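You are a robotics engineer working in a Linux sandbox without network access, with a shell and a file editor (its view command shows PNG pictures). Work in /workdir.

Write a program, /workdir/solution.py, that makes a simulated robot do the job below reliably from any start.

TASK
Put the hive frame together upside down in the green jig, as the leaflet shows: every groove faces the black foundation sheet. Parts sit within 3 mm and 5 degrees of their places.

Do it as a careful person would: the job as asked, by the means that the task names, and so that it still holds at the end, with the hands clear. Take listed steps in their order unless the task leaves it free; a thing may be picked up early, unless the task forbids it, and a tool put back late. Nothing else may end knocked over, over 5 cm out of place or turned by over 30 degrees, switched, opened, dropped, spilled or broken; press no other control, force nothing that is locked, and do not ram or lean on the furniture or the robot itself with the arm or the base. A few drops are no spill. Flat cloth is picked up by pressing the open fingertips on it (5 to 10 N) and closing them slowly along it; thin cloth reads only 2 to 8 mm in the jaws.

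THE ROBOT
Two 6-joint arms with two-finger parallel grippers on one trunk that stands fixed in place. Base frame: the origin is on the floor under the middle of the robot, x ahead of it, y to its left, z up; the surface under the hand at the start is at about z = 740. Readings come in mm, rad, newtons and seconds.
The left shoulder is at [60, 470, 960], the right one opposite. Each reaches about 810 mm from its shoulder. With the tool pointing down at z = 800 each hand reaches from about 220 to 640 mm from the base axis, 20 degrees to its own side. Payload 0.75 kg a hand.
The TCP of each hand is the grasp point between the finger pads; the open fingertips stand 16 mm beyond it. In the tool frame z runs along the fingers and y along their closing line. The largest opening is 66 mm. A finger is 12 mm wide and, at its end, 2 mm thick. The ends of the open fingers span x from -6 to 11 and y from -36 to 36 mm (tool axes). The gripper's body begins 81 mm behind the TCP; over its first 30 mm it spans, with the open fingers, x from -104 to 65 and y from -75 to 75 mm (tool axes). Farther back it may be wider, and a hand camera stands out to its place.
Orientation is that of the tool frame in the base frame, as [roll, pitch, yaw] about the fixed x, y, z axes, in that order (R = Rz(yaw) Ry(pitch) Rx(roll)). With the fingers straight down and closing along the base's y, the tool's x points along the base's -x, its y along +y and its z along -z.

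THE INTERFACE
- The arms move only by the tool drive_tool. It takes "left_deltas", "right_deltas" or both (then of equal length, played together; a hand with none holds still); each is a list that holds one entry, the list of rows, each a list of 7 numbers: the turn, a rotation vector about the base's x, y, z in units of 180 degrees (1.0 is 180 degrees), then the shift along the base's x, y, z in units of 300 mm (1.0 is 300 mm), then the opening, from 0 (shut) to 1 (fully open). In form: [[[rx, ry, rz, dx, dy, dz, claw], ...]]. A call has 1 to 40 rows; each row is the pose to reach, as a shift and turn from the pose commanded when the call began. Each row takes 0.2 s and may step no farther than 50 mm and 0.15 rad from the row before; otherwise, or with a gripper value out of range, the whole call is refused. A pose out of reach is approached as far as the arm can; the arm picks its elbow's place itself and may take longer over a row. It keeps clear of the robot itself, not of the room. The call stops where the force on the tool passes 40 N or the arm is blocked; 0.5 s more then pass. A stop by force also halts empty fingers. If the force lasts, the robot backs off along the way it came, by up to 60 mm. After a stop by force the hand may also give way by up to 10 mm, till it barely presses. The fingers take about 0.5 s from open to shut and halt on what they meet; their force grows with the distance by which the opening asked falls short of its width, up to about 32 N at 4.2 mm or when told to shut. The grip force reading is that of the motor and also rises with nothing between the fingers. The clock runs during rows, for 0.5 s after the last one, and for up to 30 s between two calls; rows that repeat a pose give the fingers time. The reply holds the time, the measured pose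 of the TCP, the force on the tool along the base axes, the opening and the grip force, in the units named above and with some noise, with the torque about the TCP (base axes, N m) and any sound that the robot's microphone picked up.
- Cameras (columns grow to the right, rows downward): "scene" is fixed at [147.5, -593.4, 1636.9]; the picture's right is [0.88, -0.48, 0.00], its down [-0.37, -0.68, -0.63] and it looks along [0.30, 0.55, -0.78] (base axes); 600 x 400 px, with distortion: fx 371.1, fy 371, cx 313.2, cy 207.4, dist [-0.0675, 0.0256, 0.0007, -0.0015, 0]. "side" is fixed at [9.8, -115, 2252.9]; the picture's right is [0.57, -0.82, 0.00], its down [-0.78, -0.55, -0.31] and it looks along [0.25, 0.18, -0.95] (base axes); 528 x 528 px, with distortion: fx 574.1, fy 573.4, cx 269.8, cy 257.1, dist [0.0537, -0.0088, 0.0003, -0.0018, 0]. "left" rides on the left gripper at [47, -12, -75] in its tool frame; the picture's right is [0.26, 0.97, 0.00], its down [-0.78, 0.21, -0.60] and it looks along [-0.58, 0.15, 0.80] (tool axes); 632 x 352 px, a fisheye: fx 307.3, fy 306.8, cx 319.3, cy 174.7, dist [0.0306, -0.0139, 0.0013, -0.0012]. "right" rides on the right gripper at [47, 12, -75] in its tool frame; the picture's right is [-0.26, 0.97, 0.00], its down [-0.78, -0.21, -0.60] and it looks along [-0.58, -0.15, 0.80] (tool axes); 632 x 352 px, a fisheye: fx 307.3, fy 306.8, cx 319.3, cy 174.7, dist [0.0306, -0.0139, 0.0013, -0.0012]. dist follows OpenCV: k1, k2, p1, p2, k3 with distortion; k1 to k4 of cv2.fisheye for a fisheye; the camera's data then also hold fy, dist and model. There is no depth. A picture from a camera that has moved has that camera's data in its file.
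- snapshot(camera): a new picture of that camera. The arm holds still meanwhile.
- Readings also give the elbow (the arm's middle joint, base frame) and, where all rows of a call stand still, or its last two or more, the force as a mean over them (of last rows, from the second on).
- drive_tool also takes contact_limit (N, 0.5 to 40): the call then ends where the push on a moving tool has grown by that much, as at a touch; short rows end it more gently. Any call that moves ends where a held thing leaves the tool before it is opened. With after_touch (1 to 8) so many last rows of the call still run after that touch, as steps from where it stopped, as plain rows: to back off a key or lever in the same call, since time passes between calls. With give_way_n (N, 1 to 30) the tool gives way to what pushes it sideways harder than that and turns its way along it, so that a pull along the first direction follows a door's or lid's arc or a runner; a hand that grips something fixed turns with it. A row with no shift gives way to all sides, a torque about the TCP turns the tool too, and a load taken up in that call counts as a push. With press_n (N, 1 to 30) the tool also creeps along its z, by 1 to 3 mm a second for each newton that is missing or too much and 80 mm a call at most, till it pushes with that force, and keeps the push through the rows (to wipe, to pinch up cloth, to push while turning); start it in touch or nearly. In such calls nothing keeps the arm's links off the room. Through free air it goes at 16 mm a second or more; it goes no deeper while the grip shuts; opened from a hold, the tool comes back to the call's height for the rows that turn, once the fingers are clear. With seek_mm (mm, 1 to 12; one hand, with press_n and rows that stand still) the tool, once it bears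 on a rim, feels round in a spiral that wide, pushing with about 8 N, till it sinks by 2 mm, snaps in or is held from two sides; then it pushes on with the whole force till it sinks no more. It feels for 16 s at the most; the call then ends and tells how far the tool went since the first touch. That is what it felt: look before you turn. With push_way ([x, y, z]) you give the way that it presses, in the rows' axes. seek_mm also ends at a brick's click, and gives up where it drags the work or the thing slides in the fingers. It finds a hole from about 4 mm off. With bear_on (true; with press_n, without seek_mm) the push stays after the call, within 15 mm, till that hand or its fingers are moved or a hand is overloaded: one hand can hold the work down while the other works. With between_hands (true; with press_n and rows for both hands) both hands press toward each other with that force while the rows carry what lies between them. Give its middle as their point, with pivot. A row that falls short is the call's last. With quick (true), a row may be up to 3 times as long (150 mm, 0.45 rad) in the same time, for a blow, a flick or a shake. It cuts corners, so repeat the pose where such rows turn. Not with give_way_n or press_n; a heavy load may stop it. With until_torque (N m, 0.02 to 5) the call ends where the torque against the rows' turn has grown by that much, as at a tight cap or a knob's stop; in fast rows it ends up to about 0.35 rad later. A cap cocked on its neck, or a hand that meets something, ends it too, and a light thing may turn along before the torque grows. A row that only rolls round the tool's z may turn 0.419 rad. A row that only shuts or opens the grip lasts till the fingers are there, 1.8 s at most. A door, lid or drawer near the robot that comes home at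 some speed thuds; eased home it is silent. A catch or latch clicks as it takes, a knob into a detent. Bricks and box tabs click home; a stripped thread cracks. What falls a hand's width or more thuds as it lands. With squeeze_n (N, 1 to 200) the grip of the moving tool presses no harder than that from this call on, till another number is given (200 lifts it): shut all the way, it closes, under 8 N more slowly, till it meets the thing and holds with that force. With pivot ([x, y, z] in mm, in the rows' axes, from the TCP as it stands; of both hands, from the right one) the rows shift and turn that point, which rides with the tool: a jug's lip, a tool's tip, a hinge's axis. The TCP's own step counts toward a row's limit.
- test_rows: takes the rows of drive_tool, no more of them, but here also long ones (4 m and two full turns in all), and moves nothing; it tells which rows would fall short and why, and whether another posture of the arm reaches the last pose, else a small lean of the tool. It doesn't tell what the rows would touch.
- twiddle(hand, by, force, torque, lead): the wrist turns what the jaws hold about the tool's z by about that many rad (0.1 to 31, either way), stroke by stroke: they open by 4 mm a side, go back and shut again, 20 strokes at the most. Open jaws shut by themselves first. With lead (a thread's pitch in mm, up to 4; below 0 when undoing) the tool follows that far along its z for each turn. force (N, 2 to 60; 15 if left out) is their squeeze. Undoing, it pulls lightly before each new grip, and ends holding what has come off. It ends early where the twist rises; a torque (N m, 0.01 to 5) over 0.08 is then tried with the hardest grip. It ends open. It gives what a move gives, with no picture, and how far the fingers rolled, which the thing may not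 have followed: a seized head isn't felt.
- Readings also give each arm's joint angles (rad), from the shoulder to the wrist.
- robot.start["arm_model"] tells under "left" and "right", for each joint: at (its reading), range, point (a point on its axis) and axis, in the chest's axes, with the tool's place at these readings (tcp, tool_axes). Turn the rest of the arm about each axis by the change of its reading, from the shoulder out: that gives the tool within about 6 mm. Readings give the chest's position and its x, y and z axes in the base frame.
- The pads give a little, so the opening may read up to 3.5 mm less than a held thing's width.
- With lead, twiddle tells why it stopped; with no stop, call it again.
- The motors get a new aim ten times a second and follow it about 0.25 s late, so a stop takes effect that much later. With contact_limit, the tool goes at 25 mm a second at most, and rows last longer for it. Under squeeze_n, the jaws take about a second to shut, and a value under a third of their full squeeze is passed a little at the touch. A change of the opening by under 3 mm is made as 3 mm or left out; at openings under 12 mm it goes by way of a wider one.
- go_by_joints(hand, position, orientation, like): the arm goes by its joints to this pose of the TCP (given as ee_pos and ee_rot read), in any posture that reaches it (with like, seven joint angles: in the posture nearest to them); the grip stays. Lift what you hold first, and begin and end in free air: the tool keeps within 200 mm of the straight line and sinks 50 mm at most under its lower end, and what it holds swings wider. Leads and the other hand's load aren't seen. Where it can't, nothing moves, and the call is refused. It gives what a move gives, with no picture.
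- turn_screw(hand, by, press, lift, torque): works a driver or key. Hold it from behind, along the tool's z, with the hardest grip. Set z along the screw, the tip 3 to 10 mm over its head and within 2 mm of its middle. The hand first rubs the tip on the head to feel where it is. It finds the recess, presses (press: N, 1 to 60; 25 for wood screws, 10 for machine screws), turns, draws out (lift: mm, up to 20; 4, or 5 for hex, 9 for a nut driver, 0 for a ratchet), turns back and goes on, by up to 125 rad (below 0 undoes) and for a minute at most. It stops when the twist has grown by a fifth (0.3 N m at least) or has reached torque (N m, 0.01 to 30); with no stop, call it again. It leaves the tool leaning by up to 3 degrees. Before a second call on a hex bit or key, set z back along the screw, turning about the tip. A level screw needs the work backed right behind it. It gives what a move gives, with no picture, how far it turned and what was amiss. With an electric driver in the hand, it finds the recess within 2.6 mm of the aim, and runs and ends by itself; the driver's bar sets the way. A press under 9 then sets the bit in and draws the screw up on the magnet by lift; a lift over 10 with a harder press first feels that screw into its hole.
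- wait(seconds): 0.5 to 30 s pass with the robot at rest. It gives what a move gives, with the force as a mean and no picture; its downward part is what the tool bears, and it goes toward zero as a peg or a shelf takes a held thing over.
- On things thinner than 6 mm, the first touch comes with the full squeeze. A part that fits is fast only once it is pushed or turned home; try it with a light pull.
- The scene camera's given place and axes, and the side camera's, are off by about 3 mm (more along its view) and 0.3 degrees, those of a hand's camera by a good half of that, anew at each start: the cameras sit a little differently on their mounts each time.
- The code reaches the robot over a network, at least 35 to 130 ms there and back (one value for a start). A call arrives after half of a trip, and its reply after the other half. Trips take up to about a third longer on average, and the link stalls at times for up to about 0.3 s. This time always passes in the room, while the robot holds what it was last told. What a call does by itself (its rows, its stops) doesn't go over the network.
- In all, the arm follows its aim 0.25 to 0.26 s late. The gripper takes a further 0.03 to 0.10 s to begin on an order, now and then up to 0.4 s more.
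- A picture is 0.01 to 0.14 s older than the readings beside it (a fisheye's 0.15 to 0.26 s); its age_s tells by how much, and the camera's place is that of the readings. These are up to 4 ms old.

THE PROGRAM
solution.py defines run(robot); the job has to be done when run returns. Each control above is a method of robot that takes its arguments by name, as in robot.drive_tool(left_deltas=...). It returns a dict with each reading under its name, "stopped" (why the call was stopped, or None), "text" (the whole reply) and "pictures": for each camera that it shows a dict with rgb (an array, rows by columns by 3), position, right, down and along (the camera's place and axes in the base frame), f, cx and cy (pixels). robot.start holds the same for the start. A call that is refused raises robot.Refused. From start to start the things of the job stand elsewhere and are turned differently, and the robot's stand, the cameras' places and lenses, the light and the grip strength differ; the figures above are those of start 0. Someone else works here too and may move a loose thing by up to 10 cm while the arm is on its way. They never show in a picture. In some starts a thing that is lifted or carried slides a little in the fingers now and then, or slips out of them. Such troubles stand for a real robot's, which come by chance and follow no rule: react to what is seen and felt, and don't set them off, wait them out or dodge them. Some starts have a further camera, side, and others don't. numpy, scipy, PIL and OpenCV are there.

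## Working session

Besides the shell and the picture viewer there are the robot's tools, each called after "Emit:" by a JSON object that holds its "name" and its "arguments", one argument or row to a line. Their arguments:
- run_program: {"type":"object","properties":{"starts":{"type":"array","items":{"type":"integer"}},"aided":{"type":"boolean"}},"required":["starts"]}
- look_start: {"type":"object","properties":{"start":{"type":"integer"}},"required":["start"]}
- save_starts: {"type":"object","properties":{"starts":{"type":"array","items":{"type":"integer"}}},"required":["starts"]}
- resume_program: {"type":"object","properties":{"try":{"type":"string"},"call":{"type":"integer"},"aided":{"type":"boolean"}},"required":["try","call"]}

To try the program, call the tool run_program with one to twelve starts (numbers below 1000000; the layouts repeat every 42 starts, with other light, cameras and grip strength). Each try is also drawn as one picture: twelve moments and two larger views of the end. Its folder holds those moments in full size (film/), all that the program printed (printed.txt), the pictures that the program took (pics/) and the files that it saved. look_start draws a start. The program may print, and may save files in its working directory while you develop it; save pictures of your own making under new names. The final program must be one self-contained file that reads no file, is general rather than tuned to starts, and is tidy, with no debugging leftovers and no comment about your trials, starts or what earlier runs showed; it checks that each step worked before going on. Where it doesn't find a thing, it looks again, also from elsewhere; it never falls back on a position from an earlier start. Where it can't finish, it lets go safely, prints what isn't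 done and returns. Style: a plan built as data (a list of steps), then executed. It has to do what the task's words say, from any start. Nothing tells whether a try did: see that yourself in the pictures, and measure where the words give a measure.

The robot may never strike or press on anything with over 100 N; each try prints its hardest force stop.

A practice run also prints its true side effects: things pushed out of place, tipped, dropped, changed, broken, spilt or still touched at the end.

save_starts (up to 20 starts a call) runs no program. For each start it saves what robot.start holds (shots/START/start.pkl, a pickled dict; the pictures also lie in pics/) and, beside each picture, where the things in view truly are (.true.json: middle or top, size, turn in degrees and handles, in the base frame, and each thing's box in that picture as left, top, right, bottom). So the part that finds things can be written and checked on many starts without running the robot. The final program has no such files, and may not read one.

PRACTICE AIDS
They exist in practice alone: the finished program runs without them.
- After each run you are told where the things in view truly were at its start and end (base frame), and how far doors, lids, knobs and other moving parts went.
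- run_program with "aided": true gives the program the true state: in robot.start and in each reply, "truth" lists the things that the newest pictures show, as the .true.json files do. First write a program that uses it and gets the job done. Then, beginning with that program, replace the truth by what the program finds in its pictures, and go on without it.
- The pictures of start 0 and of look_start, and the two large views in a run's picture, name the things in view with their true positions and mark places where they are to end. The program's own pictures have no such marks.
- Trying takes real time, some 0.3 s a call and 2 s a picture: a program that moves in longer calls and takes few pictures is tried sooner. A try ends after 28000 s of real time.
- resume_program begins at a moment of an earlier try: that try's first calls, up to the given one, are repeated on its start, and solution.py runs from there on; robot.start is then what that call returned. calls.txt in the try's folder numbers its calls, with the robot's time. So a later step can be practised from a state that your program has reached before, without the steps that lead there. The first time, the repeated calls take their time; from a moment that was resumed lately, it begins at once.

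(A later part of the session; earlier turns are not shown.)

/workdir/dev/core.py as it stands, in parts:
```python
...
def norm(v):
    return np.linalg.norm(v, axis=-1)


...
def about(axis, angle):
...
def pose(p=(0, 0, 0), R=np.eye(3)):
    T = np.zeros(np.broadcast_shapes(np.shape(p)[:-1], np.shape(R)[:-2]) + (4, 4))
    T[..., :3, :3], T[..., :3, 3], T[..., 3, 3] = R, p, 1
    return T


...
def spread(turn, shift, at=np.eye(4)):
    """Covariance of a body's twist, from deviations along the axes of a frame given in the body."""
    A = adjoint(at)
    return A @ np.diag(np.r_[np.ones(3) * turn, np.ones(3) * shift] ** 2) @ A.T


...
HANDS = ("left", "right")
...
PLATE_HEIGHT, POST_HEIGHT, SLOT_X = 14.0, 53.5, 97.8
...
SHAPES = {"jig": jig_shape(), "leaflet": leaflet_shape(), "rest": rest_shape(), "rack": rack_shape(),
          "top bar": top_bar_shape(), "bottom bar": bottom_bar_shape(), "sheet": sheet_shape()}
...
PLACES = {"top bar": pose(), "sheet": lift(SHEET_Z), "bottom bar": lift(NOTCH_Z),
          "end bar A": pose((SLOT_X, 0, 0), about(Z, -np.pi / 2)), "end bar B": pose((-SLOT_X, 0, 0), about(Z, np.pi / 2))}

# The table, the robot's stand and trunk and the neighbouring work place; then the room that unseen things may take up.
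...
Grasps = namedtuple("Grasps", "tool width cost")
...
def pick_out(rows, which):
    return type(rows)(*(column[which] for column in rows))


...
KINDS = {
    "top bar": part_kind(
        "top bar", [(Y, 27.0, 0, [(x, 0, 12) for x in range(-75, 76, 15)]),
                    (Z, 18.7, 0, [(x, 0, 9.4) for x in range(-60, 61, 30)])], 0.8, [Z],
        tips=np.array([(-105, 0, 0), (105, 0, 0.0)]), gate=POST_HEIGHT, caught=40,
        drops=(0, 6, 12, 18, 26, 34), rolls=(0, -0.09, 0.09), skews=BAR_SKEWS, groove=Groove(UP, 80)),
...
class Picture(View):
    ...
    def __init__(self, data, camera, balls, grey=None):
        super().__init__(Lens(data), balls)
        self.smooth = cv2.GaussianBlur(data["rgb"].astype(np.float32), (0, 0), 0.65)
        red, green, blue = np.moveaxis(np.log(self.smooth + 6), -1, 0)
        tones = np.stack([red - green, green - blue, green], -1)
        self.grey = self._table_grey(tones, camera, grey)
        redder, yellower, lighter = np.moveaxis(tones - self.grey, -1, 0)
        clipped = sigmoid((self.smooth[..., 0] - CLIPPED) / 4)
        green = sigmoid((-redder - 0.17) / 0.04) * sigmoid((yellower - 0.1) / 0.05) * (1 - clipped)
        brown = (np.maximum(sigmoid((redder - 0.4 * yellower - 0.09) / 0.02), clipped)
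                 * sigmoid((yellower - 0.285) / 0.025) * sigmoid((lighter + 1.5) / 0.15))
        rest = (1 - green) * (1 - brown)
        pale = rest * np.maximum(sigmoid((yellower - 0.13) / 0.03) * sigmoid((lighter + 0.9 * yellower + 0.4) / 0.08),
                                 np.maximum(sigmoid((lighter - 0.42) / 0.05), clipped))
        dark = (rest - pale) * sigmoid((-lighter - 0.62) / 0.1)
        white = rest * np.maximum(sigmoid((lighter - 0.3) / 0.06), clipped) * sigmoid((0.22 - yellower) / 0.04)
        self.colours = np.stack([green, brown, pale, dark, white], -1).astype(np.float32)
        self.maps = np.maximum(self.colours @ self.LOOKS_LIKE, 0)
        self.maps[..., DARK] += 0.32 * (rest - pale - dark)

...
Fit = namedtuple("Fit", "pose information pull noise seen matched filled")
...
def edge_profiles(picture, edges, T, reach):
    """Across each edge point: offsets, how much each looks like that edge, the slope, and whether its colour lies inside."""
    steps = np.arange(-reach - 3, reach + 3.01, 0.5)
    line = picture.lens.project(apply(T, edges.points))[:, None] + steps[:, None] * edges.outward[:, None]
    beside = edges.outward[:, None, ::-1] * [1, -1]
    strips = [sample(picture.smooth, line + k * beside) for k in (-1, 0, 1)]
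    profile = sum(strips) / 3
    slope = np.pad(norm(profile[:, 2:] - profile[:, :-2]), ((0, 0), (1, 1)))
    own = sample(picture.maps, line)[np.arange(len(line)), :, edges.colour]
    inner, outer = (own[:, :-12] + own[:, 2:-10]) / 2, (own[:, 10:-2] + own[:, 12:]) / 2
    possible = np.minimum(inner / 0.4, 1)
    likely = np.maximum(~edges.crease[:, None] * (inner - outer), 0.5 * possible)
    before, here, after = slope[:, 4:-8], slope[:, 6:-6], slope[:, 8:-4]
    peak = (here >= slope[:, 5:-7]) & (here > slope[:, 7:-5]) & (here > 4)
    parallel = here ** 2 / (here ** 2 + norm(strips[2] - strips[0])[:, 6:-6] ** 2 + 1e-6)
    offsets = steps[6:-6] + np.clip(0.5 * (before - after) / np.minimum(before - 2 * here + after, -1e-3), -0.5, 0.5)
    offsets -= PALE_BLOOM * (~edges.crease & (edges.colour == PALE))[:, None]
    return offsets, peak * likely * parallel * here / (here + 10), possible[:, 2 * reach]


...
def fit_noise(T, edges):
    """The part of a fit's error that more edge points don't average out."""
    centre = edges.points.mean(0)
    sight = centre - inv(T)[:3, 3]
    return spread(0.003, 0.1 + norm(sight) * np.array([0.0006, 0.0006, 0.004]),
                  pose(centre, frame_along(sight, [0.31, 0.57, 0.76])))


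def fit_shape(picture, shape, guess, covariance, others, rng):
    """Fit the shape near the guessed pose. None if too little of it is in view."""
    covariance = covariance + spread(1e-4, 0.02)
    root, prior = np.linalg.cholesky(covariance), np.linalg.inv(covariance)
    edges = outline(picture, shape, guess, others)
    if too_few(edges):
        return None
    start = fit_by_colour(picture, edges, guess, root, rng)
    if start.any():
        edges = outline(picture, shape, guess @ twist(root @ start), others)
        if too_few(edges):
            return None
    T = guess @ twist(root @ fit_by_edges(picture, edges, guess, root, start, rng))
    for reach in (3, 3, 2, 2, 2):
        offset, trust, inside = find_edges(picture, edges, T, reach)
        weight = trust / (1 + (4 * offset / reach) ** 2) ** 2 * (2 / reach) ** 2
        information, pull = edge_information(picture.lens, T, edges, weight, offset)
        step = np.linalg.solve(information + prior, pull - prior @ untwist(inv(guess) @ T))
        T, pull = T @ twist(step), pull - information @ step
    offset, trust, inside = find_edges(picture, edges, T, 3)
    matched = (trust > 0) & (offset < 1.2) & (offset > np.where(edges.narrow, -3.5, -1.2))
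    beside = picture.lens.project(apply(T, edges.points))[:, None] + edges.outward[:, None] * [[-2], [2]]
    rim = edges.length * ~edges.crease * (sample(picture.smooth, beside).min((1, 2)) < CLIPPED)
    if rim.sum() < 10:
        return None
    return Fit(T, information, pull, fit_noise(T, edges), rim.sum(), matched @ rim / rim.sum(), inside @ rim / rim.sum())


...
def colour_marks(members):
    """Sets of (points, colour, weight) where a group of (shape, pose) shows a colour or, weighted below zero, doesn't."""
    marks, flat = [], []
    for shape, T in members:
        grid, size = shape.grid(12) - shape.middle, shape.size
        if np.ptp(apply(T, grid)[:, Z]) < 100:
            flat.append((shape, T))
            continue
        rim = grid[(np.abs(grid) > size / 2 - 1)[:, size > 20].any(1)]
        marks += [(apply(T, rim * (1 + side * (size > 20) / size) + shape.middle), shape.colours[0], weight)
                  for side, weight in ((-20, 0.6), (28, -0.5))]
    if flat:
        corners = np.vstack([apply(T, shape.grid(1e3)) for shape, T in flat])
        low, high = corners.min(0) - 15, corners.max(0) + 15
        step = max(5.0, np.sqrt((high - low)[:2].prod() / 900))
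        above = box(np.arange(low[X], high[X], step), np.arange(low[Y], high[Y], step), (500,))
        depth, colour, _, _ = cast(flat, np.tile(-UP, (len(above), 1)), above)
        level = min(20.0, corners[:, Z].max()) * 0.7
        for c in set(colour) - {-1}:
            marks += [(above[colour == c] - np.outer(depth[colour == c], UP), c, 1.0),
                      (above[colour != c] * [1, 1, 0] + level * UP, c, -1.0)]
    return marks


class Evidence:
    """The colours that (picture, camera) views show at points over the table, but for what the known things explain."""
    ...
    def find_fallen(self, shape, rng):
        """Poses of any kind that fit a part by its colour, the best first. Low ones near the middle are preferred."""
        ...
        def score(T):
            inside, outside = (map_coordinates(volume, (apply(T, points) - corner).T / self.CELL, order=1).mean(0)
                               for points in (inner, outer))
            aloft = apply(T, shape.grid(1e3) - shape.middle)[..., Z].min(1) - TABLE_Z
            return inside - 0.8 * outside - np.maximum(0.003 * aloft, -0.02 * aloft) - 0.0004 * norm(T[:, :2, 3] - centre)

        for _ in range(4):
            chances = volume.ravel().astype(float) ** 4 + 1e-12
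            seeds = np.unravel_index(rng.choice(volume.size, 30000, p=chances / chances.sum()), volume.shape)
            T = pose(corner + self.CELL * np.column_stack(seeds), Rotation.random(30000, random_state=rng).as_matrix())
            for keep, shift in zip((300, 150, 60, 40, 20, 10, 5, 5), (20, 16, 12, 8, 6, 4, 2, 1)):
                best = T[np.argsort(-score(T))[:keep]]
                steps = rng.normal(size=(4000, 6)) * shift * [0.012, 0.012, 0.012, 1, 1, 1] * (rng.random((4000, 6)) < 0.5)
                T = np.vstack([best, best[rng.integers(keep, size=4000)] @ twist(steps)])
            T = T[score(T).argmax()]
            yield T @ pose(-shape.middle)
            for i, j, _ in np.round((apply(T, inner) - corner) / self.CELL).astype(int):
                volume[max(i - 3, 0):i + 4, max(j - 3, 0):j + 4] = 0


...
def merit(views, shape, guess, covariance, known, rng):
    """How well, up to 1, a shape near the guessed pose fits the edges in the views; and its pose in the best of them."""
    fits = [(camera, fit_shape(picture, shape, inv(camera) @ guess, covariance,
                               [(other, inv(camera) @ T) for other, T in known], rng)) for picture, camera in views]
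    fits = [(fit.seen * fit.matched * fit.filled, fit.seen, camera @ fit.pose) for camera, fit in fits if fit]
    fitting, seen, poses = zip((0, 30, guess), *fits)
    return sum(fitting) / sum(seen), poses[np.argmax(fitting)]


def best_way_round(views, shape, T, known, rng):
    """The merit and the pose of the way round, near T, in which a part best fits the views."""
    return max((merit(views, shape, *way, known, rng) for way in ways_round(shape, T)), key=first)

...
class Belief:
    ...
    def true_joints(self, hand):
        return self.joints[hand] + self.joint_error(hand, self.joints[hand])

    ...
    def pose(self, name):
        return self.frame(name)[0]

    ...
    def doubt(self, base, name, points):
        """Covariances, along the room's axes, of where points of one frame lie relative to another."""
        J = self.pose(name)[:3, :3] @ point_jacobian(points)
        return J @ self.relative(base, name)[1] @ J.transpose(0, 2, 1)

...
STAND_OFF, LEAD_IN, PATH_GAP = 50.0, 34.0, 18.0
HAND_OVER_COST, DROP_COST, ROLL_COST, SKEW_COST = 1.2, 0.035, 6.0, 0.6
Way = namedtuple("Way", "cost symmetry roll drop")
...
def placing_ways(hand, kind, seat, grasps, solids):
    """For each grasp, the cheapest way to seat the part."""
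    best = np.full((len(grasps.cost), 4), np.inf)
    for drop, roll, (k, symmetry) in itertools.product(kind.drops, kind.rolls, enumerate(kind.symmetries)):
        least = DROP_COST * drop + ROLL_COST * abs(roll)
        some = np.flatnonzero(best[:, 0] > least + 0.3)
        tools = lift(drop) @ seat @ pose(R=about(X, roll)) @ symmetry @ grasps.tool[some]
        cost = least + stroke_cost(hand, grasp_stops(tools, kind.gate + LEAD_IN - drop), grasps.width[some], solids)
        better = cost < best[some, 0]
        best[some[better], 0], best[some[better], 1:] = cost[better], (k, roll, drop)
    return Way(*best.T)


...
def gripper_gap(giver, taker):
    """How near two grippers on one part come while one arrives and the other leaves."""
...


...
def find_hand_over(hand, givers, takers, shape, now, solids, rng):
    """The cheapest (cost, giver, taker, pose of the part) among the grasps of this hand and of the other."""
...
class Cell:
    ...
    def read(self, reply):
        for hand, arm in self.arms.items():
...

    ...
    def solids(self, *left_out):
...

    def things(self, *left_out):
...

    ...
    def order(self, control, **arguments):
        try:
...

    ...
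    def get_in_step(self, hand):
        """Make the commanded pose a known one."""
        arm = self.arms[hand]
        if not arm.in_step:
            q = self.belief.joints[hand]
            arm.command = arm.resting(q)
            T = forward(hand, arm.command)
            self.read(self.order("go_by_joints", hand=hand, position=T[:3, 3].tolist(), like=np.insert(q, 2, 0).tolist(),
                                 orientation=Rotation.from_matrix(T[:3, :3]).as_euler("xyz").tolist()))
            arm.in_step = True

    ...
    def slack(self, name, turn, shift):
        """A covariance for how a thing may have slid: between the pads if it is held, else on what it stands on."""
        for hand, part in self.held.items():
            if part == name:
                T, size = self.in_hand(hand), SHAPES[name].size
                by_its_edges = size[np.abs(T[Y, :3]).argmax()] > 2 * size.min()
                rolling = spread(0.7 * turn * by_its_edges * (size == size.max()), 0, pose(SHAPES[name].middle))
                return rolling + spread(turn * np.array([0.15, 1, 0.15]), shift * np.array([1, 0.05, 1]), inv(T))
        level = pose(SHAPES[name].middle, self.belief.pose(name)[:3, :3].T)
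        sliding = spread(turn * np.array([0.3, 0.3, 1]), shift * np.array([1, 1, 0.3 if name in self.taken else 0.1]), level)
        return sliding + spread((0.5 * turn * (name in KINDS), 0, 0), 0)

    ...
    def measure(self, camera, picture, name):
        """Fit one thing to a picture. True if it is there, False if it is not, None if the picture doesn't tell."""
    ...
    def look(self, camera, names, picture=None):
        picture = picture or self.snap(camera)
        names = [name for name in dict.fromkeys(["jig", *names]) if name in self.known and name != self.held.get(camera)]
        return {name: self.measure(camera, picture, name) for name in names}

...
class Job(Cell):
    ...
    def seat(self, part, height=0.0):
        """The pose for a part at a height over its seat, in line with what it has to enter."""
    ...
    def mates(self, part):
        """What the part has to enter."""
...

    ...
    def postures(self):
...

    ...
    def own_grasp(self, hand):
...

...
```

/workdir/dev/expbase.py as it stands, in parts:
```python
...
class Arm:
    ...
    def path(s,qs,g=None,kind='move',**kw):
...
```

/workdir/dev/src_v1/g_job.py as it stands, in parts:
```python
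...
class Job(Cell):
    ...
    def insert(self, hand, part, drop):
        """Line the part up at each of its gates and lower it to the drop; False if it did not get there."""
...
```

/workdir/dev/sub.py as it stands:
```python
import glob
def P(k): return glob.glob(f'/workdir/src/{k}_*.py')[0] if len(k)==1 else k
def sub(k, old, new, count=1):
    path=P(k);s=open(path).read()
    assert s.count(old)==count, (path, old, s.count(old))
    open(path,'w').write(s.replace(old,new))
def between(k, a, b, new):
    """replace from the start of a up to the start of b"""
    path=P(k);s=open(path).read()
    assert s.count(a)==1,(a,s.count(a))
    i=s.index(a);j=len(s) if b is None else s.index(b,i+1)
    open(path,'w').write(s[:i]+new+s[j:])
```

```bash
cd /workdir; cat src/g_job.py
```

```text
# ---------------------------------------------------------------------------------------------------------------------
# The job

ATTEMPTS, TRIES_PER_GRIP = 8, 3
HOLDERS = {name: group for group, names in GROUPS.items() for name in names}
AREAS = {"middle": box((500, 620), (-160, -50, 60, 170), (TABLE_Z,)),
         "right": box((380, 520, 660), (-480, -380, -280, -170), (TABLE_Z,)),
         "left": box((380, 520, 660), (160, 270, 380, 490), (TABLE_Z + 50,))}
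ANY_YAW = np.radians(np.arange(0, 360, 5))
YAWS = {"jig": ANY_YAW[:36], "leaflet": np.radians(np.arange(-130, -50, 2.5))}


class Job(Cell):
    """The steps of the assembly."""

    tries = 0

    # Finding things

    def sweep(self, hand, area, count, distance=(330, 460), facing=None):
        """Pictures of an area from several sides, each with its camera's pose."""
        views, doubts = [], np.tile(400 * np.eye(3), (len(area), 1, 1))
        for _ in range(count):
            for q, after in self.viewpoints(hand, Sight(area, doubts, distance, facing))[:5]:
                if self.try_to_go(hand, q):
                    doubts, picture = after, self.snap(hand)
                    self.look(hand, [], picture)
                    views.append((picture, self.belief.pose((hand, "camera"))))
                    break
        return views

    def fixed_views(self):
        return [(self.snap(camera), self.belief.pose((camera, "camera"))) for camera in self.fixed_cameras]

    def fitting(self, poses, views):
        """How well, up to 1, things near the given poses fit the views."""
        scene = {name: (SHAPES[name], T) for name, T in poses.items()}
        return np.mean([merit(views, *scene[name], spread(0.04, 5),
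                              self.things(*poses) + [scene[other] for other in poses if other != name], self.rng)[0]
                        for name in poses])

    def find_group(self, group, views):
        """Look for a holder with its parts. One that is known is only taken as moved if the new place fits better."""
        members = {name: T for name, T in GROUPS[group].items() if name not in self.taken}
        score, T = Evidence(views, self.things(*members)).find_standing(
            [(SHAPES[name], local) for name, local in members.items()], YAWS.get(group, ANY_YAW))
        poses = {name: T @ local for name, local in members.items()}
        if score < 0.27 or (group in self.known and self.fitting(poses, views) < 0.1 + self.fitting(
                {name: self.belief.pose(name) for name in members}, views)):
            return False
        for name, T in poses.items():
            tilt = 0.015 if name in (*END_BARS, "sheet", "leaflet") else 0.002
            self.add(name, T, (tilt, tilt, 0.06), (15, 15, 0.3) if group in YAWS else (6, 6, 0.4))
        return True

    def find_jig(self):
        """Find the jig, and from it the first estimate of each arm's errors."""
        self.forget("jig")
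        views = {}
        for hand in HANDS:
            self.get_in_step(hand)
            views.update(zip([hand], self.sweep(hand, AREAS["middle"], 1)))
        views = {**dict(zip(self.fixed_cameras, self.fixed_views())), **views}
        if not self.find_group("jig", views.values()):
            raise Setback("the jig was not found")
        seen = {camera: self.look(camera, [], picture)["jig"] for camera, (picture, _) in views.items()}
        if not all(seen.get(hand) for hand in HANDS):
            raise Setback("the jig was not seen by both hands")

    def survey(self):
        """Find the rest and the rack with their parts, and the leaflet."""
        views = []
        for hand in HANDS:
            views += self.sweep(hand, AREAS["middle"], 1) + self.sweep(hand, AREAS[hand], 2)
        fixed = self.fixed_views()
        missing = [group for group in GROUPS if group not in self.known and not self.find_group(group, views + fixed)]
        if missing:
            raise Setback("not found: " + ", ".join(missing))
        for camera, (picture, _) in zip(self.fixed_cameras, fixed):
            self.look(camera, ["leaflet"], picture)
        self.surveyed = True

    def company(self, part):
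        """The things to fit along with a part: those in the jig, and those that it came with."""
        neighbours = [] if part in self.taken else [name for name in GROUPS[HOLDERS[part]] if name not in self.taken]
        return ["jig", *self.placed, part, *neighbours]

    def key_points(self, part):
        shape = SHAPES[part]
        reach = 0.42 * shape.size
        return np.unique(shape.middle + box(*((-r, r) if r > 50 else (0,) for r in reach)), axis=0)

    def inspect(self, hand, part):
        """Look at a part until its place and the side of its groove are clear. False if it is not there."""
        groove, points, votes = KINDS[part].groove, self.key_points(part), []

        def doubts(belief):
            return belief.doubt(hand, part, points)

        for count in range(4):
            T = self.belief.pose(part)
            unsure = groove is not None and self.grooves[part] < 1.5
            if sum(votes) < 0 or (votes[-1:] == [1] and not unsure and doubt_size(doubts(self.belief)) < 3):
                break
            sight = Sight(apply(T, points), doubts(self.belief) + np.eye(3), (150, 300),
                          T[:3, :3] @ groove.facing if unsure else None)
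            if self.aim(hand, sight, [part], doubts, 1e3 if count else np.inf):
                votes += {True: [1], False: [-1], None: []}[self.look(hand, self.company(part))[part]]
        return sum(votes) > 0

    def nearer_hand(self, part):
        return min(HANDS, key=lambda hand: norm(self.belief.pose(part)[:3, 3] - shoulder(hand)))

    def locate(self, part):
        if part not in self.known or not self.inspect(self.nearer_hand(part), part):
            self.rediscover(part)

    def search_around(self, part):
        """Pictures of the place where a part was last known to be, taken from clear of wherever it may stand now."""
        hand, centre = self.nearer_hand(part), apply(self.belief.pose(part), [SHAPES[part].middle])[0, :2]
        self.forget(part)
        self.surveyed = False
        for name in HANDS:
            if gaps(self.balls(name), [UNSEEN]).min() < PATH_GAP:
                self.back_off(name)
        self.park(OTHER[hand])
        views = self.sweep(hand, box(*(centre[:, None] + [-140, 0, 140]), (TABLE_Z + 20,)), 3) + self.fixed_views()
        self.surveyed = True
        return centre, views

    def rediscover(self, part):
        """Search for a part that is not where it was: on its holder, in its seat or wherever it fell."""
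        shape, holder, last = SHAPES[part], HOLDERS[part], self.belief.pose(part)
        centre, views = self.search_around(part)
        self.find_group(holder, views)
        self.forget(part)
        home = self.belief.pose(holder) @ GROUPS[holder][part]
        guesses = [home, self.seat(part), *Evidence(views, self.things(), centre, (300, 300)).find_fallen(shape, self.rng)]
        options = [best_way_round(views, shape, T, self.things(), self.rng) for T in guesses]
        for score, T in sorted(options, key=first, reverse=True)[:3]:
            if score > 0.4 and self.confirm(part, T, views):
                at_home = norm(self.offset_from(part, home)[0]) < 30
                self.taken = self.taken - {part} if at_home else self.taken | {part}
                return
            self.forget(part)
            self.belief.reset(part, last, 0)
        raise Setback(f"the {part} was not found")

    def confirm(self, part, T, views):
        """Whether closer pictures show the part at about the pose T; they also settle which way round it is."""
        shape = SHAPES[part]
        self.add(part, T, 0.07, 7)
        hand, broad_side = self.nearer_hand(part), T[:3, shape.thin_axis]
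        closer = self.sweep(hand, apply(T, self.key_points(part)), 2, (170, 300), broad_side)
        score, T = best_way_round(closer or views, shape, T, self.things(part), self.rng)
        self.add(part, T, 0.05, 5)
        self.grooves[part] = 0
        return score > 0.5 and self.inspect(hand, part)

    # Where the parts belong

    def seat(self, part, height=0.0):
        """The pose for a part at a height over its seat, in line with what it has to enter."""
        T = lift(height) @ PLACES[part]
        if part in END_BARS:
            necks = apply(self.belief.relative("jig", "top bar")[0], [(-SLOT_X, 0, 0), (SLOT_X, 0, 0)])
            T[Y, 3] = necks[norm(necks - T[:3, 3]).argmin(), Y]
        elif part != "top bar":
            entry = [(0, 0, min(T[Z, 3], NOTCH_Z))]
            a, b = (apply(self.belief.relative("jig", name)[0], entry)[0] for name in END_BARS)
            T = pose((a + b) / 2 * [1, 1, 0], about(Z, np.arctan2(*(a - b)[[Y, X]]))) @ T
        return self.belief.pose("jig") @ T

    def mates(self, part):
        """What the part has to enter."""
        return ["jig"] if part == "top bar" else ["top bar"] if part in END_BARS else list(END_BARS)

    def offset_from(self, part, T):
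        """How far the part's middle is off the pose T, along the room's axes, and by what angle it is turned."""
        middle, actual = [SHAPES[part].middle], self.belief.pose(part)
        turn = min(norm(untwist(inv(T @ symmetry) @ actual)[:3]) for symmetry in KINDS[part].symmetries)
        return (apply(actual, middle) - apply(T, middle))[0], turn

    def is_seated(self, part):
        """Whether the part is in its place. It can't have sunk into its seat, so seeming a little low doesn't count."""
        shift, turn = self.offset_from(part, self.belief.pose("jig") @ PLACES[part])
        return norm(shift - np.clip(shift[Z], -2.5, 0) * UP) < 2.5 and turn < 0.07

    # Choosing grasps

    def rise(self, part, least=40):
        """How far a part has to be lifted to come clear."""
        balls, solids = moved(self.belief.pose(part), part_balls(SHAPES[part])), self.solids(part)
        return next((h for h in range(least, 170, 10) if gaps(moved(lift(h), balls), solids).min() > 14), 170)

    def postures(self):
        return {hand: self.belief.true_joints(hand) for hand in HANDS}

    def picking(self, hand, part, grasps):
        return picking_ways(hand, part, self.belief.pose(part), grasps, self.rise(part), self.solids(part))

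    def placing(self, hand, part, grasps):
        return placing_ways(hand, KINDS[part], self.seat(part), grasps, self.solids(part))

    def choose_grasp(self, part):
        """The hand and grasp with which the part gets home most easily, be it by way of the other hand."""
        grasps, solids = KINDS[part].grasps, self.solids(part)
        picking = {hand: self.picking(hand, part, grasps)[0] for hand in HANDS}
        placing = {hand: self.placing(hand, part, grasps).cost for hand in HANDS}
        options = []
        for hand in HANDS:
            for onward in (placing[hand], 20):
                total = grasps.cost + picking[hand] + onward
                options.append((total.min(), hand, pick_out(grasps, total.argmin())))
        for hand in HANDS:
            givers, takers = varied_best(grasps, picking[hand]), varied_best(grasps, placing[OTHER[hand]])
            least = givers.cost.min(initial=np.inf) + takers.cost.min(initial=np.inf) + HAND_OVER_COST
            if least < min(option[0] for option in options):
                cost, giver, _, _ = find_hand_over(hand, givers, takers, SHAPES[part], self.postures(), solids, self.rng)
                options.append((cost, hand, giver))
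        cost, hand, grasp = min(options, key=lambda option: option[0])
        if not np.isfinite(cost):
            raise Setback(f"the {part} can't be gripped where it is")
        return hand, grasp

    def own_grasp(self, hand):
        return Grasps(inv(self.in_hand(hand))[None], np.array([self.arms[hand].opening + 0.6]), np.zeros(1))

    def choose_hand_over(self, hand, part, direct_cost):
        """The other hand's grasp and the pose at which to pass the part, if that is better than the direct way."""
        if direct_cost < HAND_OVER_COST + 0.5:
            return None
        grasps, own = KINDS[part].grasps, self.own_grasp(hand)
        setting = (SHAPES[part], self.postures(), self.solids(part), self.rng)
        takers = varied_best(grasps, self.placing(OTHER[hand], part, grasps).cost, 200)
        cost, _, taker, T = find_hand_over(hand, own, takers, *setting)
        if not np.isfinite(min(cost, direct_cost)):
            finals = varied_best(grasps, self.placing(hand, part, grasps).cost, 4)
            middles = varied_best(grasps, self.rng.uniform(0, 1, len(grasps.cost)), 200)
            passable = [any(gripper_gap(pick_out(middles, i), pick_out(finals, j)) > 16 for j in range(len(finals.cost)))
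                        for i in range(len(middles.cost))]
            cost, _, taker, T = find_hand_over(hand, own, pick_out(middles, np.array(passable)), *setting)
        return (taker, T) if cost < direct_cost - 0.5 else None

    # Handling a part

    def close_in(self, hand, part, grasp, skew=0):
        """Bring the fingers round a part and shut them."""
        def tool(back):
            return self.belief.pose(part) @ rolled(SHAPES[part], skew) @ grasp.tool @ lift(-back)

        self.set_opening(hand, FULL_OPENING)
        self.go(hand, self.belief.joints_for(hand, tool(STAND_OFF)))
        expected = tool(0)
        if self.look(hand, self.company(part))[part] is False or norm((tool(0) - expected)[:3, 3]) > 15:
            raise Setback(f"the {part} is not where it was")
        self.set_opening(hand, grasp.width + FINGER_ROOM)
        if not (self.creep(hand, tool(0), tool(0)[:3, Z]) and self.grip(hand, part, grasp.width, skew)):
            self.let_go(hand, grasp.width)
            raise Setback(f"the {hand} hand missed the {part}")

    def let_go(self, hand, width):
        self.set_opening(hand, width + FINGER_ROOM)
        self.slide(hand, self.belief.pose(hand) @ lift(-STAND_OFF))

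    def pick(self, part):
        hand, grasp = self.choose_grasp(part)
        rise, neighbours = self.rise(part), [name for name in self.company(part)[1:] if name in self.known]
        self.close_in(hand, part, grasp, self.picking(hand, part, pick_out(grasp, None))[1][0])
        self.taken.add(part)
        self.slide(hand, lift(rise) @ self.belief.pose(hand))
        for name in neighbours:
            self.belief.loosen(name, self.slack(name, *((0.01, 0.3) if name in self.placed else (0.03, 2))))
        self.look(hand, neighbours)

    def lift_clear(self, hand, part):
        """Let the other hand see how the part sits in the fingers, and raise it if it still hangs between things."""
        self.belief.loosen(part, self.slack(part, 0.04, 2))
        if not self.inspect(OTHER[hand], part):
            self.back_off(hand)
        elif self.rise(part, 0) > 10:
            self.get_in_step(hand)
            self.slide(hand, lift(self.rise(part, 0)) @ self.belief.pose(hand))

    def hand_over(self, hand, part, taker, T):
        other, width = OTHER[hand], self.own_grasp(hand).width[0]
        self.go(hand, self.belief.joints_for(hand, T @ inv(self.in_hand(hand))))
        self.belief.loosen(part, self.slack(part, 0.04, 2))
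        if not self.inspect(other, part):
            raise Setback(f"the {part} was not seen in the {hand} hand")
        if gripper_gap(pick_out(self.own_grasp(hand), 0), taker) < 7:
            raise Setback(f"the {part} has slid too far in the {hand} hand")
        self.close_in(other, part, taker)
        self.let_go(hand, width)

    def watch(self, hand, part, accuracy, looks):
        """Let the hand look, from where it tells most, at the part's tips and at what they have to enter."""
        tips, names, seen = KINDS[part].tips, self.company(part), False

        def doubts(belief):
            return np.array([min((belief.doubt(mate, part, tip[None])[0] for mate in self.mates(part)), key=np.trace)
                             for tip in tips])

        for count in range(looks):
            now = doubts(self.belief)
            if seen and doubt_size(now) < accuracy:
                break
            points = apply(self.belief.pose(part), tips)
            sight = Sight(np.vstack([points + 15 * UP, points - 25 * UP]), np.vstack([now, now]))
            if self.aim(hand, sight, names, doubts, 0.9 * doubt_size(now) if seen else 1e3 if count else np.inf):
                seen = self.look(hand, names)[part] or seen
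            elif seen:
                break
        return seen

    def carrying(self, hand, part, way, height):
        """The tool's pose that holds the part at a height over its seat."""
        return self.seat(part, height) @ pose(R=about(X, way.roll)) @ inv(self.in_hand(hand))

    def descend(self, hand, part, way, height, push=3.0):
        tips = apply(self.in_hand(hand), KINDS[part].tips)
        return self.creep(hand, self.carrying(hand, part, way, height), -UP, tips.mean(0), push)

    def height(self, part):
        tips = KINDS[part].tips
        return (apply(self.belief.pose(part), tips) - apply(self.seat(part), tips))[:, Z].max()

    def lower(self, hand, part, way):
        """Line the part up under the eyes of both hands and lower it, stirring where it catches. False if it won't go."""
        kind = KINDS[part]
        self.descend(hand, part, way, kind.gate + 9)
        self.belief.loosen(part, self.slack(part, 0.003, 0.2))
        for camera in (hand, OTHER[hand]):
            self.look(camera, self.company(part))
        for push in (3, 5, 8):
            arrived = self.descend(hand, part, way, way.drop, push)
            self.belief.loosen(part, self.slack(part, 0.015, 1))
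            self.jostle()
            self.look(hand, self.company(part))
            self.watch(OTHER[hand], part, 1.0, 2)
            if self.height(part) < max(way.drop + 4.5, kind.caught if push > 3 or arrived else 0):
                return True
            if not arrived:
                self.stir(hand)
        return False

    def jostle(self):
        """Allow for the parts in the jig having been nudged."""
        for name in self.placed:
            turn, shift = ((0.001, 0.001, 0.003), 0.3) if name == "top bar" else (0.01, 0.3)
            self.belief.loosen(name, spread(turn, shift))

    def put(self, hand, part, way):
        kind, other = KINDS[part], OTHER[hand]
        self.belief.shift(part, kind.symmetries[int(way.symmetry)])
        stops = grasp_stops(self.carrying(hand, part, way, 0), kind.gate + LEAD_IN)
        self.reserved = {hand: arm_balls(hand, inverse(hand, stops), self.load(hand)).reshape(-1, 4)}
        if ball_gaps(self.balls(other), self.reserved[hand]).min() < 30:
            self.park(other)
        self.go(hand, self.belief.joints_for(hand, self.carrying(hand, part, way, kind.gate + LEAD_IN)))
        self.belief.loosen(part, self.slack(part, 0.04, 2))
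        self.look(hand, self.company(part))
        if not self.watch(other, part, 0.45, 4):
            raise Setback(f"the {part} was not seen in the {hand} hand")
        way = pick_out(placing_ways(hand, kind._replace(symmetries=[np.eye(4)]), self.seat(part), self.own_grasp(hand),
                                    self.solids(part)), 0)
        if not np.isfinite(way.cost):
            raise Setback(f"the {part} has slid too far in the {hand} hand")
        if not self.lower(hand, part, way):
            self.slide(hand, self.carrying(hand, part, way, kind.gate + LEAD_IN))
            raise Setback(f"the {part} did not go in")
        fall, width = max(self.height(part), 0), self.release(hand)
        self.belief.shift(part, inv(self.belief.pose(part)) @ self.seat(part))
        self.belief.loosen(part, spread(0.02 + 0.0005 * fall, (1.5, 1.5, 2 + 0.5 * fall)))
        self.let_go(hand, width)
        self.reserved = {}
        self.jostle()
        self.look(hand, self.company(part))
        if not self.watch(other, part, 0.5, 3):
            raise Setback(f"the {part} was not seen in its seat")

    def release(self, hand):
        """Take the part as no longer riding on the hand; gives the width of the grip."""
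        width = self.own_grasp(hand).width[0]
        self.belief.hang(self.held.pop(hand), None)
        return width

    def set_down(self, hand):
        """Lay what the hand holds on a free spot of the table, as flat as the grip allows."""
        if hand not in self.held:
            return
        part, own, count = self.held[hand], self.own_grasp(hand), 3000
        shape, solids = SHAPES[part], self.solids(part)
        lying = np.array([T @ turned(shape, axis) for T in lying_poses(shape) for axis in (X, Y, Z)])
        tilts = self.rng.normal(size=(count, 3)) * self.rng.choice([0, 0.1, 0.3, 0.6], (count, 1)) * [1, 1, 0]
        spots = self.rng.uniform((290, -420, 0), (520, 420, 0), (count, 3))
        T = (pose(spots, about(Z, self.rng.uniform(0, 2 * np.pi, count)) @ Rotation.from_rotvec(tilts).as_matrix())
             @ lying[self.rng.integers(len(lying), size=count)])
        T = lift(TABLE_Z + 1 - apply(T, shape.grid(1e3))[..., Z].min(1)) @ T
        cost = stroke_cost(hand, grasp_stops(T @ own.tool, STAND_OFF), np.repeat(own.width, count), solids)
        cost += 0.1 * apply(T, [shape.middle])[:, 0, Z]
        cost += 0.1 * (40 - gaps(moved(lift(40) @ T, part_balls(shape)), solids).min(1))
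        cost += 0.2 * (40 - gaps(moved(T, part_balls(shape)), solids[1:]).min(1))
        if not np.isfinite(cost.min()):
            raise Setback(f"there is no room to lay down the {part}")
        tool = T[cost.argmin()] @ own.tool[0]
        self.go(hand, self.belief.joints_for(hand, lift(STAND_OFF) @ tool))
        self.creep(hand, tool, -UP)
        self.let_go(hand, self.release(hand))
        self.forget(part)

    def bring(self, part):
        """Get the part from wherever it is into its seat."""
        if self.held and self.tries == TRIES_PER_GRIP and part != "sheet":
            self.set_down(*self.held)
        if not self.held:
            self.tries = 0
            self.locate(part)
            if self.is_seated(part):
                return
            self.pick(part)
        self.tries += 1
        self.lift_clear(*self.held, part)
        for _ in range(3):
            hand, = self.held
            way = pick_out(self.placing(hand, part, self.own_grasp(hand)), 0)
            passing = self.choose_hand_over(hand, part, way.cost)
            if passing:
                self.hand_over(hand, part, *passing)
            elif np.isfinite(way.cost):
                self.put(hand, part, way)
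                return
        if part != "sheet":
            self.set_down(*self.held)
        raise Setback(f"no hand can take the {part} to its seat")

    def fit(self, part):
        self.bring(part)
        if not self.is_seated(part):
            raise Setback(f"the {part} is not in its seat")
        self.placed.append(part)

    def check(self):
        """Make sure that no bar has left its seat while the others went in; the sheet is shut in by them."""
        for part in self.placed:
            if part != "sheet" and not self.is_seated(part):
                self.belief.loosen(part, self.slack(part, 0.04, 3))
                if not (self.watch(self.nearer_hand(part), part, 0.7, 3) and self.is_seated(part)):
                    raise Setback(f"the {part} has left its seat")

    def stand_back(self):
        for hand in HANDS:
            self.park(hand)

    def attempt(self, title, step, *arguments):
        """Try a step until it works; False if it never does."""
        for _ in range(ATTEMPTS):
            self.reserved = {}
            try:
                step(self, *arguments)
                return True
            except (Setback, np.linalg.LinAlgError) as setback:
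                print(f"Trying to {title}: {setback}.")
        return False

    def give_up(self):
        """Lay down what is held and take the hands away, as far as that works."""
        for hand in list(self.held):
            self.attempt("lay down what is held", Job.set_down, hand)
        for hand in HANDS:
            self.attempt(f"take the {hand} hand away", Job.park, hand)


PLAN = [
    ("find the jig", Job.find_jig),
    ("find the parts", Job.survey),
    ("lay in the top bar", Job.fit, "top bar"),
    ("stand the left end bar on it", Job.fit, "end bar A"),
    ("stand the right end bar on it", Job.fit, "end bar B"),
    ("slide in the sheet", Job.fit, "sheet"),
    ("set the bottom bar on top", Job.fit, "bottom bar"),
    ("check the frame", Job.check),
    ("take the hands away", Job.stand_back),
]


def run(robot):
    job = Job(robot)
    for number, step in enumerate(PLAN):
        if not job.attempt(*step):
            job.give_up()
            print(f"Not done: {'; '.join(title for title, *_ in PLAN[number:])}.")
            return
    print("The frame is together.")
```

```bash
cd /workdir; python - <<'E'
import sys; sys.path.insert(0,'dev')
from sub import *
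sub('e','HAND_OVER_COST, DROP_COST, ROLL_COST, SKEW_COST = 1.2, 0.035, 6.0, 0.6','HAND_OVER_COST, DROP_COST, ROLL_COST, SKEW_COST = 1.2, 2.5, 6.0, 0.6')
sub('e','least = DROP_COST * drop + ROLL_COST * abs(roll)','least = DROP_COST * drop / kind.caught + ROLL_COST * abs(roll)')
sub('c','redder - 0.4 * yellower - 0.09)','redder - 0.4 * yellower - 0.075)')
E
awk 'length>120{print FILENAME": "FNR": "length}' src/*.py; cat dev/hooks.py; cat dev/brief.sh; ls runs | tail -5
```

```text
src/b_shapes.py: 187: 123
src/c_vision.py: 163: 125
src/c_vision.py: 276: 121
src/c_vision.py: 308: 122
src/c_vision.py: 391: 122
src/c_vision.py: 399: 123
src/c_vision.py: 417: 121
src/f_robot.py: 137: 121
src/f_robot.py: 276: 125
src/f_robot.py: 320: 121
src/g_job.py: 138: 123
src/g_job.py: 219: 121
src/g_job.py: 240: 121
src/g_job.py: 329: 122


# ===== development hooks =====
import pickle as _pk, time as _tm, copy as _cp, traceback as _tb
SAVE, FAKE = True, None
_LOG, _MOV, _D = [], [], [0]
_NOW = {"t": 0.0, "calls": 0}
np.set_printoptions(precision=2, suppress=True, linewidth=200)
import builtins as _bi
_TXT = []
def _note(*a):
    if FAKE: _bi.print(*a)
    else: _TXT.append(" ".join(map(str, a)))
def print(*a):
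    if not FAKE: _bi.print(f"[{_NOW['t']:.0f} c{_NOW['calls']}]", *a)
    _note(*a)
def _say(*a): _note(f"[{_NOW['t']:6.1f} c{_NOW['calls']}]" + "  " * _D[0], *a)
def _brief(v):
    if isinstance(v, Grasps): return f"G(p={v.tool[..., :3, 3].round(0)} z={v.tool[..., :3, 2].round(1)} x={v.tool[..., :3, 0].round(1)} w={v.width} c={v.cost:.2f})"
    if isinstance(v, np.ndarray) and v.shape == (4, 4): return f"T{v[:3, 3].round(1)}"
    if isinstance(v, Way): return "Way(c=%.2f s=%.0f roll=%.2f drop=%.0f)" % v
    if isinstance(v, float): return f"{v:.1f}"
    if isinstance(v, tuple): return "(" + ", ".join(_brief(x) for x in v) + ")"
    if len(str(v)) > 80: return type(v).__name__
    return str(v)
def _trace(cls, name):
    if not hasattr(cls, name): return
    f = getattr(cls, name)
    def g(self, *a, **k):
        _say(name, *[_brief(x) for x in a]); _D[0] += 1; t = _tm.process_time()
        try: r = f(self, *a, **k)
        finally: _D[0] -= 1
        if r is not None or name.startswith("choose"): _say(f"  {name} ->", _brief(r), f"({_tm.process_time() - t:.1f}s cpu)")
        return r
    setattr(cls, name, g)
_seated = Job.is_seated
def _seated2(self, part):
    s, t = self.offset_from(part, self.belief.pose("jig") @ PLACES[part]); r = _seated(self, part)
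    if norm(s) < 60: _say("seated?", part, r, s.round(1), "%.1f deg" % np.degrees(t))
    return r
Job.is_seated = _seated2
for _n in TRACED if "TRACED" in globals() else "find_group inspect locate choose_grasp choose_hand_over close_in let_go hand_over watch lower put park grip rediscover confirm lift_clear back_off set_down stir height give_up check".split(): _trace(Job, _n)
_snap = Cell.snap
def _snap2(self, camera):
    real = self.robot.snapshot
    p = _snap(self, camera)
    return p
_develop = Cell.develop
def _develop2(self, camera, data):
    p = _develop(self, camera, data); p.id = len(_LOG)
    _LOG.append(dict(cam=camera, data=dict(data), t=_NOW["t"], call=_NOW["calls"], balls=p.balls, grey=p.grey, fits=[], known=list(self.known), held=dict(self.held),
                     before={n: self.belief.relative((camera, "camera"), n) for n in self.known}, eye=self.belief.pose((camera, "camera")), joints=dict(self.belief.joints)))
    return p
Cell.develop = _develop2
_fit_shape = fit_shape
_FITS = []
def fit_shape(picture, shape, guess, covariance, others, rng):
    f = _fit_shape(picture, shape, guess, covariance, others, rng)
    _FITS.append(None if f is None else (f, surprise(f, guess, covariance)))
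    return f
_measure = Cell.measure
def _measure2(self, camera, picture, name, *a, **k):
    _FITS.clear(); before = self.belief.relative((camera, "camera"), name)[0]
    r = _measure(self, camera, picture, name, *a, **k)
    after = self.belief.relative((camera, "camera"), name)[0]
    _LOG[picture.id]["fits"].append((name, r, list(_FITS)))
    _LOG[picture.id]["after"] = {n: self.belief.relative((camera, "camera"), n)[0] for n in self.known}
    if any(_FITS):
        m = [SHAPES[name].middle]
        _say(f"  #{picture.id} {camera} {name}: {r}", " | ".join(f"n{f.seen:.0f} m{f.matched:.2f} f{f.filled:.2f} s{s:.0f}" for f, s in filter(None, _FITS)),
             "moved", (apply(after, m) - apply(before, m))[0].round(1), f"g{self.grooves.get(name, 0):.1f}" if name in self.grooves else "")
    return r
Cell.measure = _measure2
_weigh = Cell.weigh_groove
def _weigh2(self, name, evidence):
    if evidence < 0: _say("  GROOVE against", name, "%.1f" % evidence, "FLIP" if self.grooves[name] + evidence < 0 else "")
    _weigh(self, name, evidence)
Cell.weigh_groove = _weigh2
_creep = Cell.creep
def _off(self, hand, T, point): return ((self.belief.pose(hand) - T) @ np.r_[point, 1])[:3]
def _creep2(self, hand, T, onward, point=np.zeros(3), *a, **k):
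    c = _NOW["calls"]; _TR.clear(); _TR.append((T, point))
    try: r = _creep(self, hand, T, onward, point, *a, **k)
    finally: tr = _TR[1:]; _TR.clear()
    _say("creep", hand, r, "q3 %.2f" % self.belief.joints[hand][2], "turn", np.degrees(untwist(self.belief.pose(hand) @ inv(T))[:3]).round(1), " ".join(tr[-14:]))
    return r
Cell.creep = _creep2
_TR = []
_follow = Cell.follow
def _follow2(self, hand, *a, **k):
    r = _follow(self, hand, *a, **k)
    if _TR: _TR.append("(%.1f %.1f %.0f)" % tuple(_off(self, hand, *_TR[0])))
    return r
Cell.follow = _follow2
class _Spy:
    def __init__(self, robot): self._r = robot; self.start = robot.start; self.Refused = robot.Refused
    def __getattr__(self, name):
        f = getattr(self._r, name)
        def g(**k):
            o = f(**k); _NOW["calls"] += 1; _NOW["t"] = o.get("t", _NOW["t"])
            if name != "snapshot":
                _MOV.append(dict(name=name, args=k, call=_NOW["calls"], read={a: b for a, b in o.items() if a != "pictures"}))
                x = [l for l in o["text"].split("\n") if l and not any(l.startswith(p) for p in ("t:", "left_", "right_", "chest", "right joints", "left joints"))]
                if x or o["stopped"]: _say("** ", name, list(k), x, o["stopped"])
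            elif o.get("truth"): _MOV.append(dict(name=name, call=_NOW["calls"], truth=o["truth"]))
            return o
        return g
_init = Cell.__init__
def _init2(self, robot):
    global JOB
    JOB = self; _init(self, robot)
Cell.__init__ = _init2
_run = run
def run(robot):
    _LOG.clear(); _MOV.clear(); _TXT.clear(); _NOW.update(t=0.0, calls=0)
    try: _run(_Spy(robot))
    except Exception: print(_tb.format_exc())
    finally:
        b = JOB.belief
        for n in JOB.known: _note("END", n, apply(b.pose(n), [SHAPES[n].middle])[0].round(1), apply(b.relative("jig", n)[0], [SHAPES[n].middle])[0].round(1) if "jig" in JOB.known else "")
        for h in HANDS: _note("END", h, np.degrees(b.x[b.slot[h, "offset"]]).round(2), np.degrees(b.x[b.slot[h, "sag"]]).round(2))
        import resource; _note("END peak MB", resource.getrusage(0).ru_maxrss >> 10, "cpu", round(_tm.process_time()))
        if SAVE:
            open("trace.txt", "w").write("\n".join(_TXT) + "\n")
            for e in _LOG: e["fits"] = [(n, r, [None if f is None else (tuple(f[0]), f[1]) for f in fs]) for n, r, fs in e["fits"]]
            _pk.dump(_LOG, open("log.pkl", "wb")); _pk.dump(_MOV, open("mov.pkl", "wb"))
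#!/bin/bash
# brief.sh run_start [width]
grep -v "#" /workdir/runs/$1/trace.txt | grep -vE "^END|(watch|inspect|grip|lower|is_seated|find_group) ->.*True|-> None|choose_hand_over [lr]|choose_grasp [tebs]|find_group|  grip " | sed -E 's/ +/ /g' | cut -c1-${2:-200}
023_start56
023_start57
099_start3
099_start30
099_start8
```

View /workdir/start0/pics/000_scene.png

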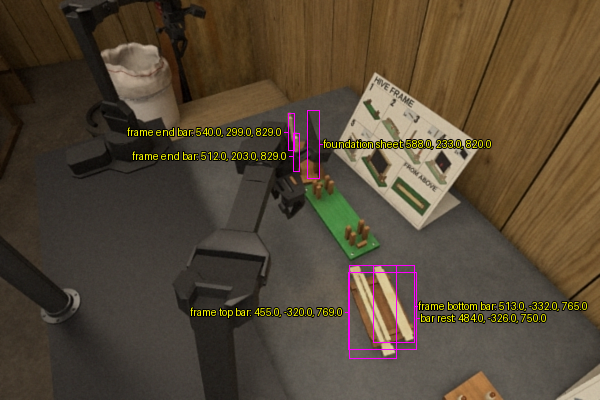

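```bash
cd /workdir; python - <<'E'
import sys; sys.path.insert(0,'dev')
from sub import *
sub('b','''          "end bar A": pose((SLOT_X, 0, 0), about(Z, -np.pi / 2)), "end bar B": pose((-SLOT_X, 0, 0), about(Z, np.pi / 2))}''',
'''          "end bar A": pose((SLOT_X, 0, 0), about(Z, -np.pi / 2)),
          "end bar B": pose((-SLOT_X, 0, 0), about(Z, np.pi / 2))}''')
sub('c','''"""Across each edge point: offsets, how much each looks like that edge, the slope, and whether its colour lies inside."""''',
'''"""Across each edge point: offsets, how much each looks like that edge, and whether its colour lies inside."""''')
sub('c','''    return Fit(T, information, pull, fit_noise(T, edges), rim.sum(), matched @ rim / rim.sum(), inside @ rim / rim.sum())''',
'''    seen = rim.sum()
    return Fit(T, information, pull, fit_noise(T, edges), seen, matched @ rim / seen, inside @ rim / seen)''')
sub('c','''"""Sets of (points, colour, weight) where a group of (shape, pose) shows a colour or, weighted below zero, doesn't."""''',
'''"""Sets of (points, colour, weight) where a group of (shape, pose) shows a colour or, weighted below 0, doesn't."""''')
sub('c','''            return inside - 0.8 * outside - np.maximum(0.003 * aloft, -0.02 * aloft) - 0.0004 * norm(T[:, :2, 3] - centre)''',
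'''            unlikely = np.maximum(0.003 * aloft, -0.02 * aloft) + 0.0004 * norm(T[:, :2, 3] - centre)
            return inside - 0.8 * outside - unlikely''')
sub('c','''                steps = rng.normal(size=(4000, 6)) * shift * [0.012, 0.012, 0.012, 1, 1, 1] * (rng.random((4000, 6)) < 0.5)''',
'''                steps = rng.normal(size=(4000, 6)) * shift * np.repeat([0.012, 1], 3) * (rng.random((4000, 6)) < 0.5)''')
sub('c','''    """How well, up to 1, a shape near the guessed pose fits the edges in the views; and its pose in the best of them."""''',
'''    """How well, up to 1, a shape near the guessed pose fits the edges in the views; and its pose in the best view."""''')
sub('f','''            self.read(self.order("go_by_joints", hand=hand, position=T[:3, 3].tolist(), like=np.insert(q, 2, 0).tolist(),
                                 orientation=Rotation.from_matrix(T[:3, :3]).as_euler("xyz").tolist()))''',
'''            self.read(self.order("go_by_joints", hand=hand, position=T[:3, 3].tolist(),
                                 orientation=Rotation.from_matrix(T[:3, :3]).as_euler("xyz").tolist(),
                                 like=np.insert(q, 2, 0).tolist()))''')
sub('f','''        sliding = spread(turn * np.array([0.3, 0.3, 1]), shift * np.array([1, 1, 0.3 if name in self.taken else 0.1]), level)''',
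'''        upward = 0.3 if name in self.taken else 0.1
        sliding = spread(turn * np.array([0.3, 0.3, 1]), shift * np.array([1, 1, upward]), level)''')
sub('f','''        names = [name for name in dict.fromkeys(["jig", *names]) if name in self.known and name != self.held.get(camera)]
        return {name: self.measure(camera, picture, name) for name in names}''',
'''        return {name: self.measure(camera, picture, name) for name in dict.fromkeys(["jig", *names])
                if name in self.known and name != self.held.get(camera)}''')
sub('g','''        guesses = [home, self.seat(part), *Evidence(views, self.things(), centre, (300, 300)).find_fallen(shape, self.rng)]
        options = [best_way_round(views, shape, T, self.things(), self.rng) for T in guesses]''',
'''        fallen = Evidence(views, self.things(), centre, (300, 300)).find_fallen(shape, self.rng)
        options = [best_way_round(views, shape, T, self.things(), self.rng) for T in (home, self.seat(part), *fallen)]''')
sub('g','''        grasps, solids = KINDS[part].grasps, self.solids(part)
        picking =''','''        grasps, setting = KINDS[part].grasps, self.setting(part)
        picking =''')
sub('g','''find_hand_over(hand, givers, takers, SHAPES[part], self.postures(), solids, self.rng)''','''find_hand_over(hand, givers, takers, *setting)''')
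sub('g','''        grasps, own = KINDS[part].grasps, self.own_grasp(hand)
        setting = (SHAPES[part], self.postures(), self.solids(part), self.rng)
''','''        grasps, own, setting = KINDS[part].grasps, self.own_grasp(hand), self.setting(part)
''')
sub('g','''    def postures(self):
        return {hand: self.belief.true_joints(hand) for hand in HANDS}
''','''    def setting(self, part):
        """What a search for a hand-over has to know besides the grasps."""
        return SHAPES[part], {hand: self.belief.true_joints(hand) for hand in HANDS}, self.solids(part), self.rng
''')
sub('g','''            passable = [any(gripper_gap(pick_out(middles, i), pick_out(finals, j)) > 16 for j in range(len(finals.cost)))
                        for i in range(len(middles.cost))]''',
'''            passable = [any(gripper_gap(Grasps(*middle), Grasps(*final)) > 16 for final in zip(*finals))
                        for middle in zip(*middles)]''')
sub('g','''            return np.array([min((belief.doubt(mate, part, tip[None])[0] for mate in self.mates(part)), key=np.trace)
                             for tip in tips])''','''            by_mate = [belief.doubt(mate, part, tips) for mate in self.mates(part)]
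            return np.array([min(of_tip, key=np.trace) for of_tip in zip(*by_mate)])''')
E
awk 'length>120{print FILENAME": "FNR": "length}' src/*.py; grep -n "postures" src/*.py dev/*.py | grep -v core.py | head
```

```text
src/g_job.py: 329: 122
src/a_geometry.py:144:    """A cost for postures near the joints' limits, infinite beyond them."""
src/e_plan.py:15:    """Evenly spaced postures after a up to b, such that the tool moves by about `step` from one to the next."""
src/e_plan.py:136:    cost, postures = 0.002 * (middles[:, Z] - 900), []
src/e_plan.py:143:        postures.append((name, q, gripper_balls(FULL_OPENING)))
src/e_plan.py:145:        a, b = (arm_balls(name, q[:, k], on_tool) for name, q, on_tool in postures)
src/f_robot.py:194:        """The postures that move the tool straight to T."""
dev/last_exp_solution.py:141:    """A cost for postures near the joints' limits, infinite beyond them."""
dev/last_exp_solution.py:962:    """Evenly spaced postures after a up to b, such that the tool moves by about `step` from one to the next."""
dev/last_exp_solution.py:1071:    cost, postures = 0.002 * (middles[:, Z] - 900), []
dev/last_exp_solution.py:1078:        postures.append((name, q, gripper_balls(FULL_OPENING)))
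```

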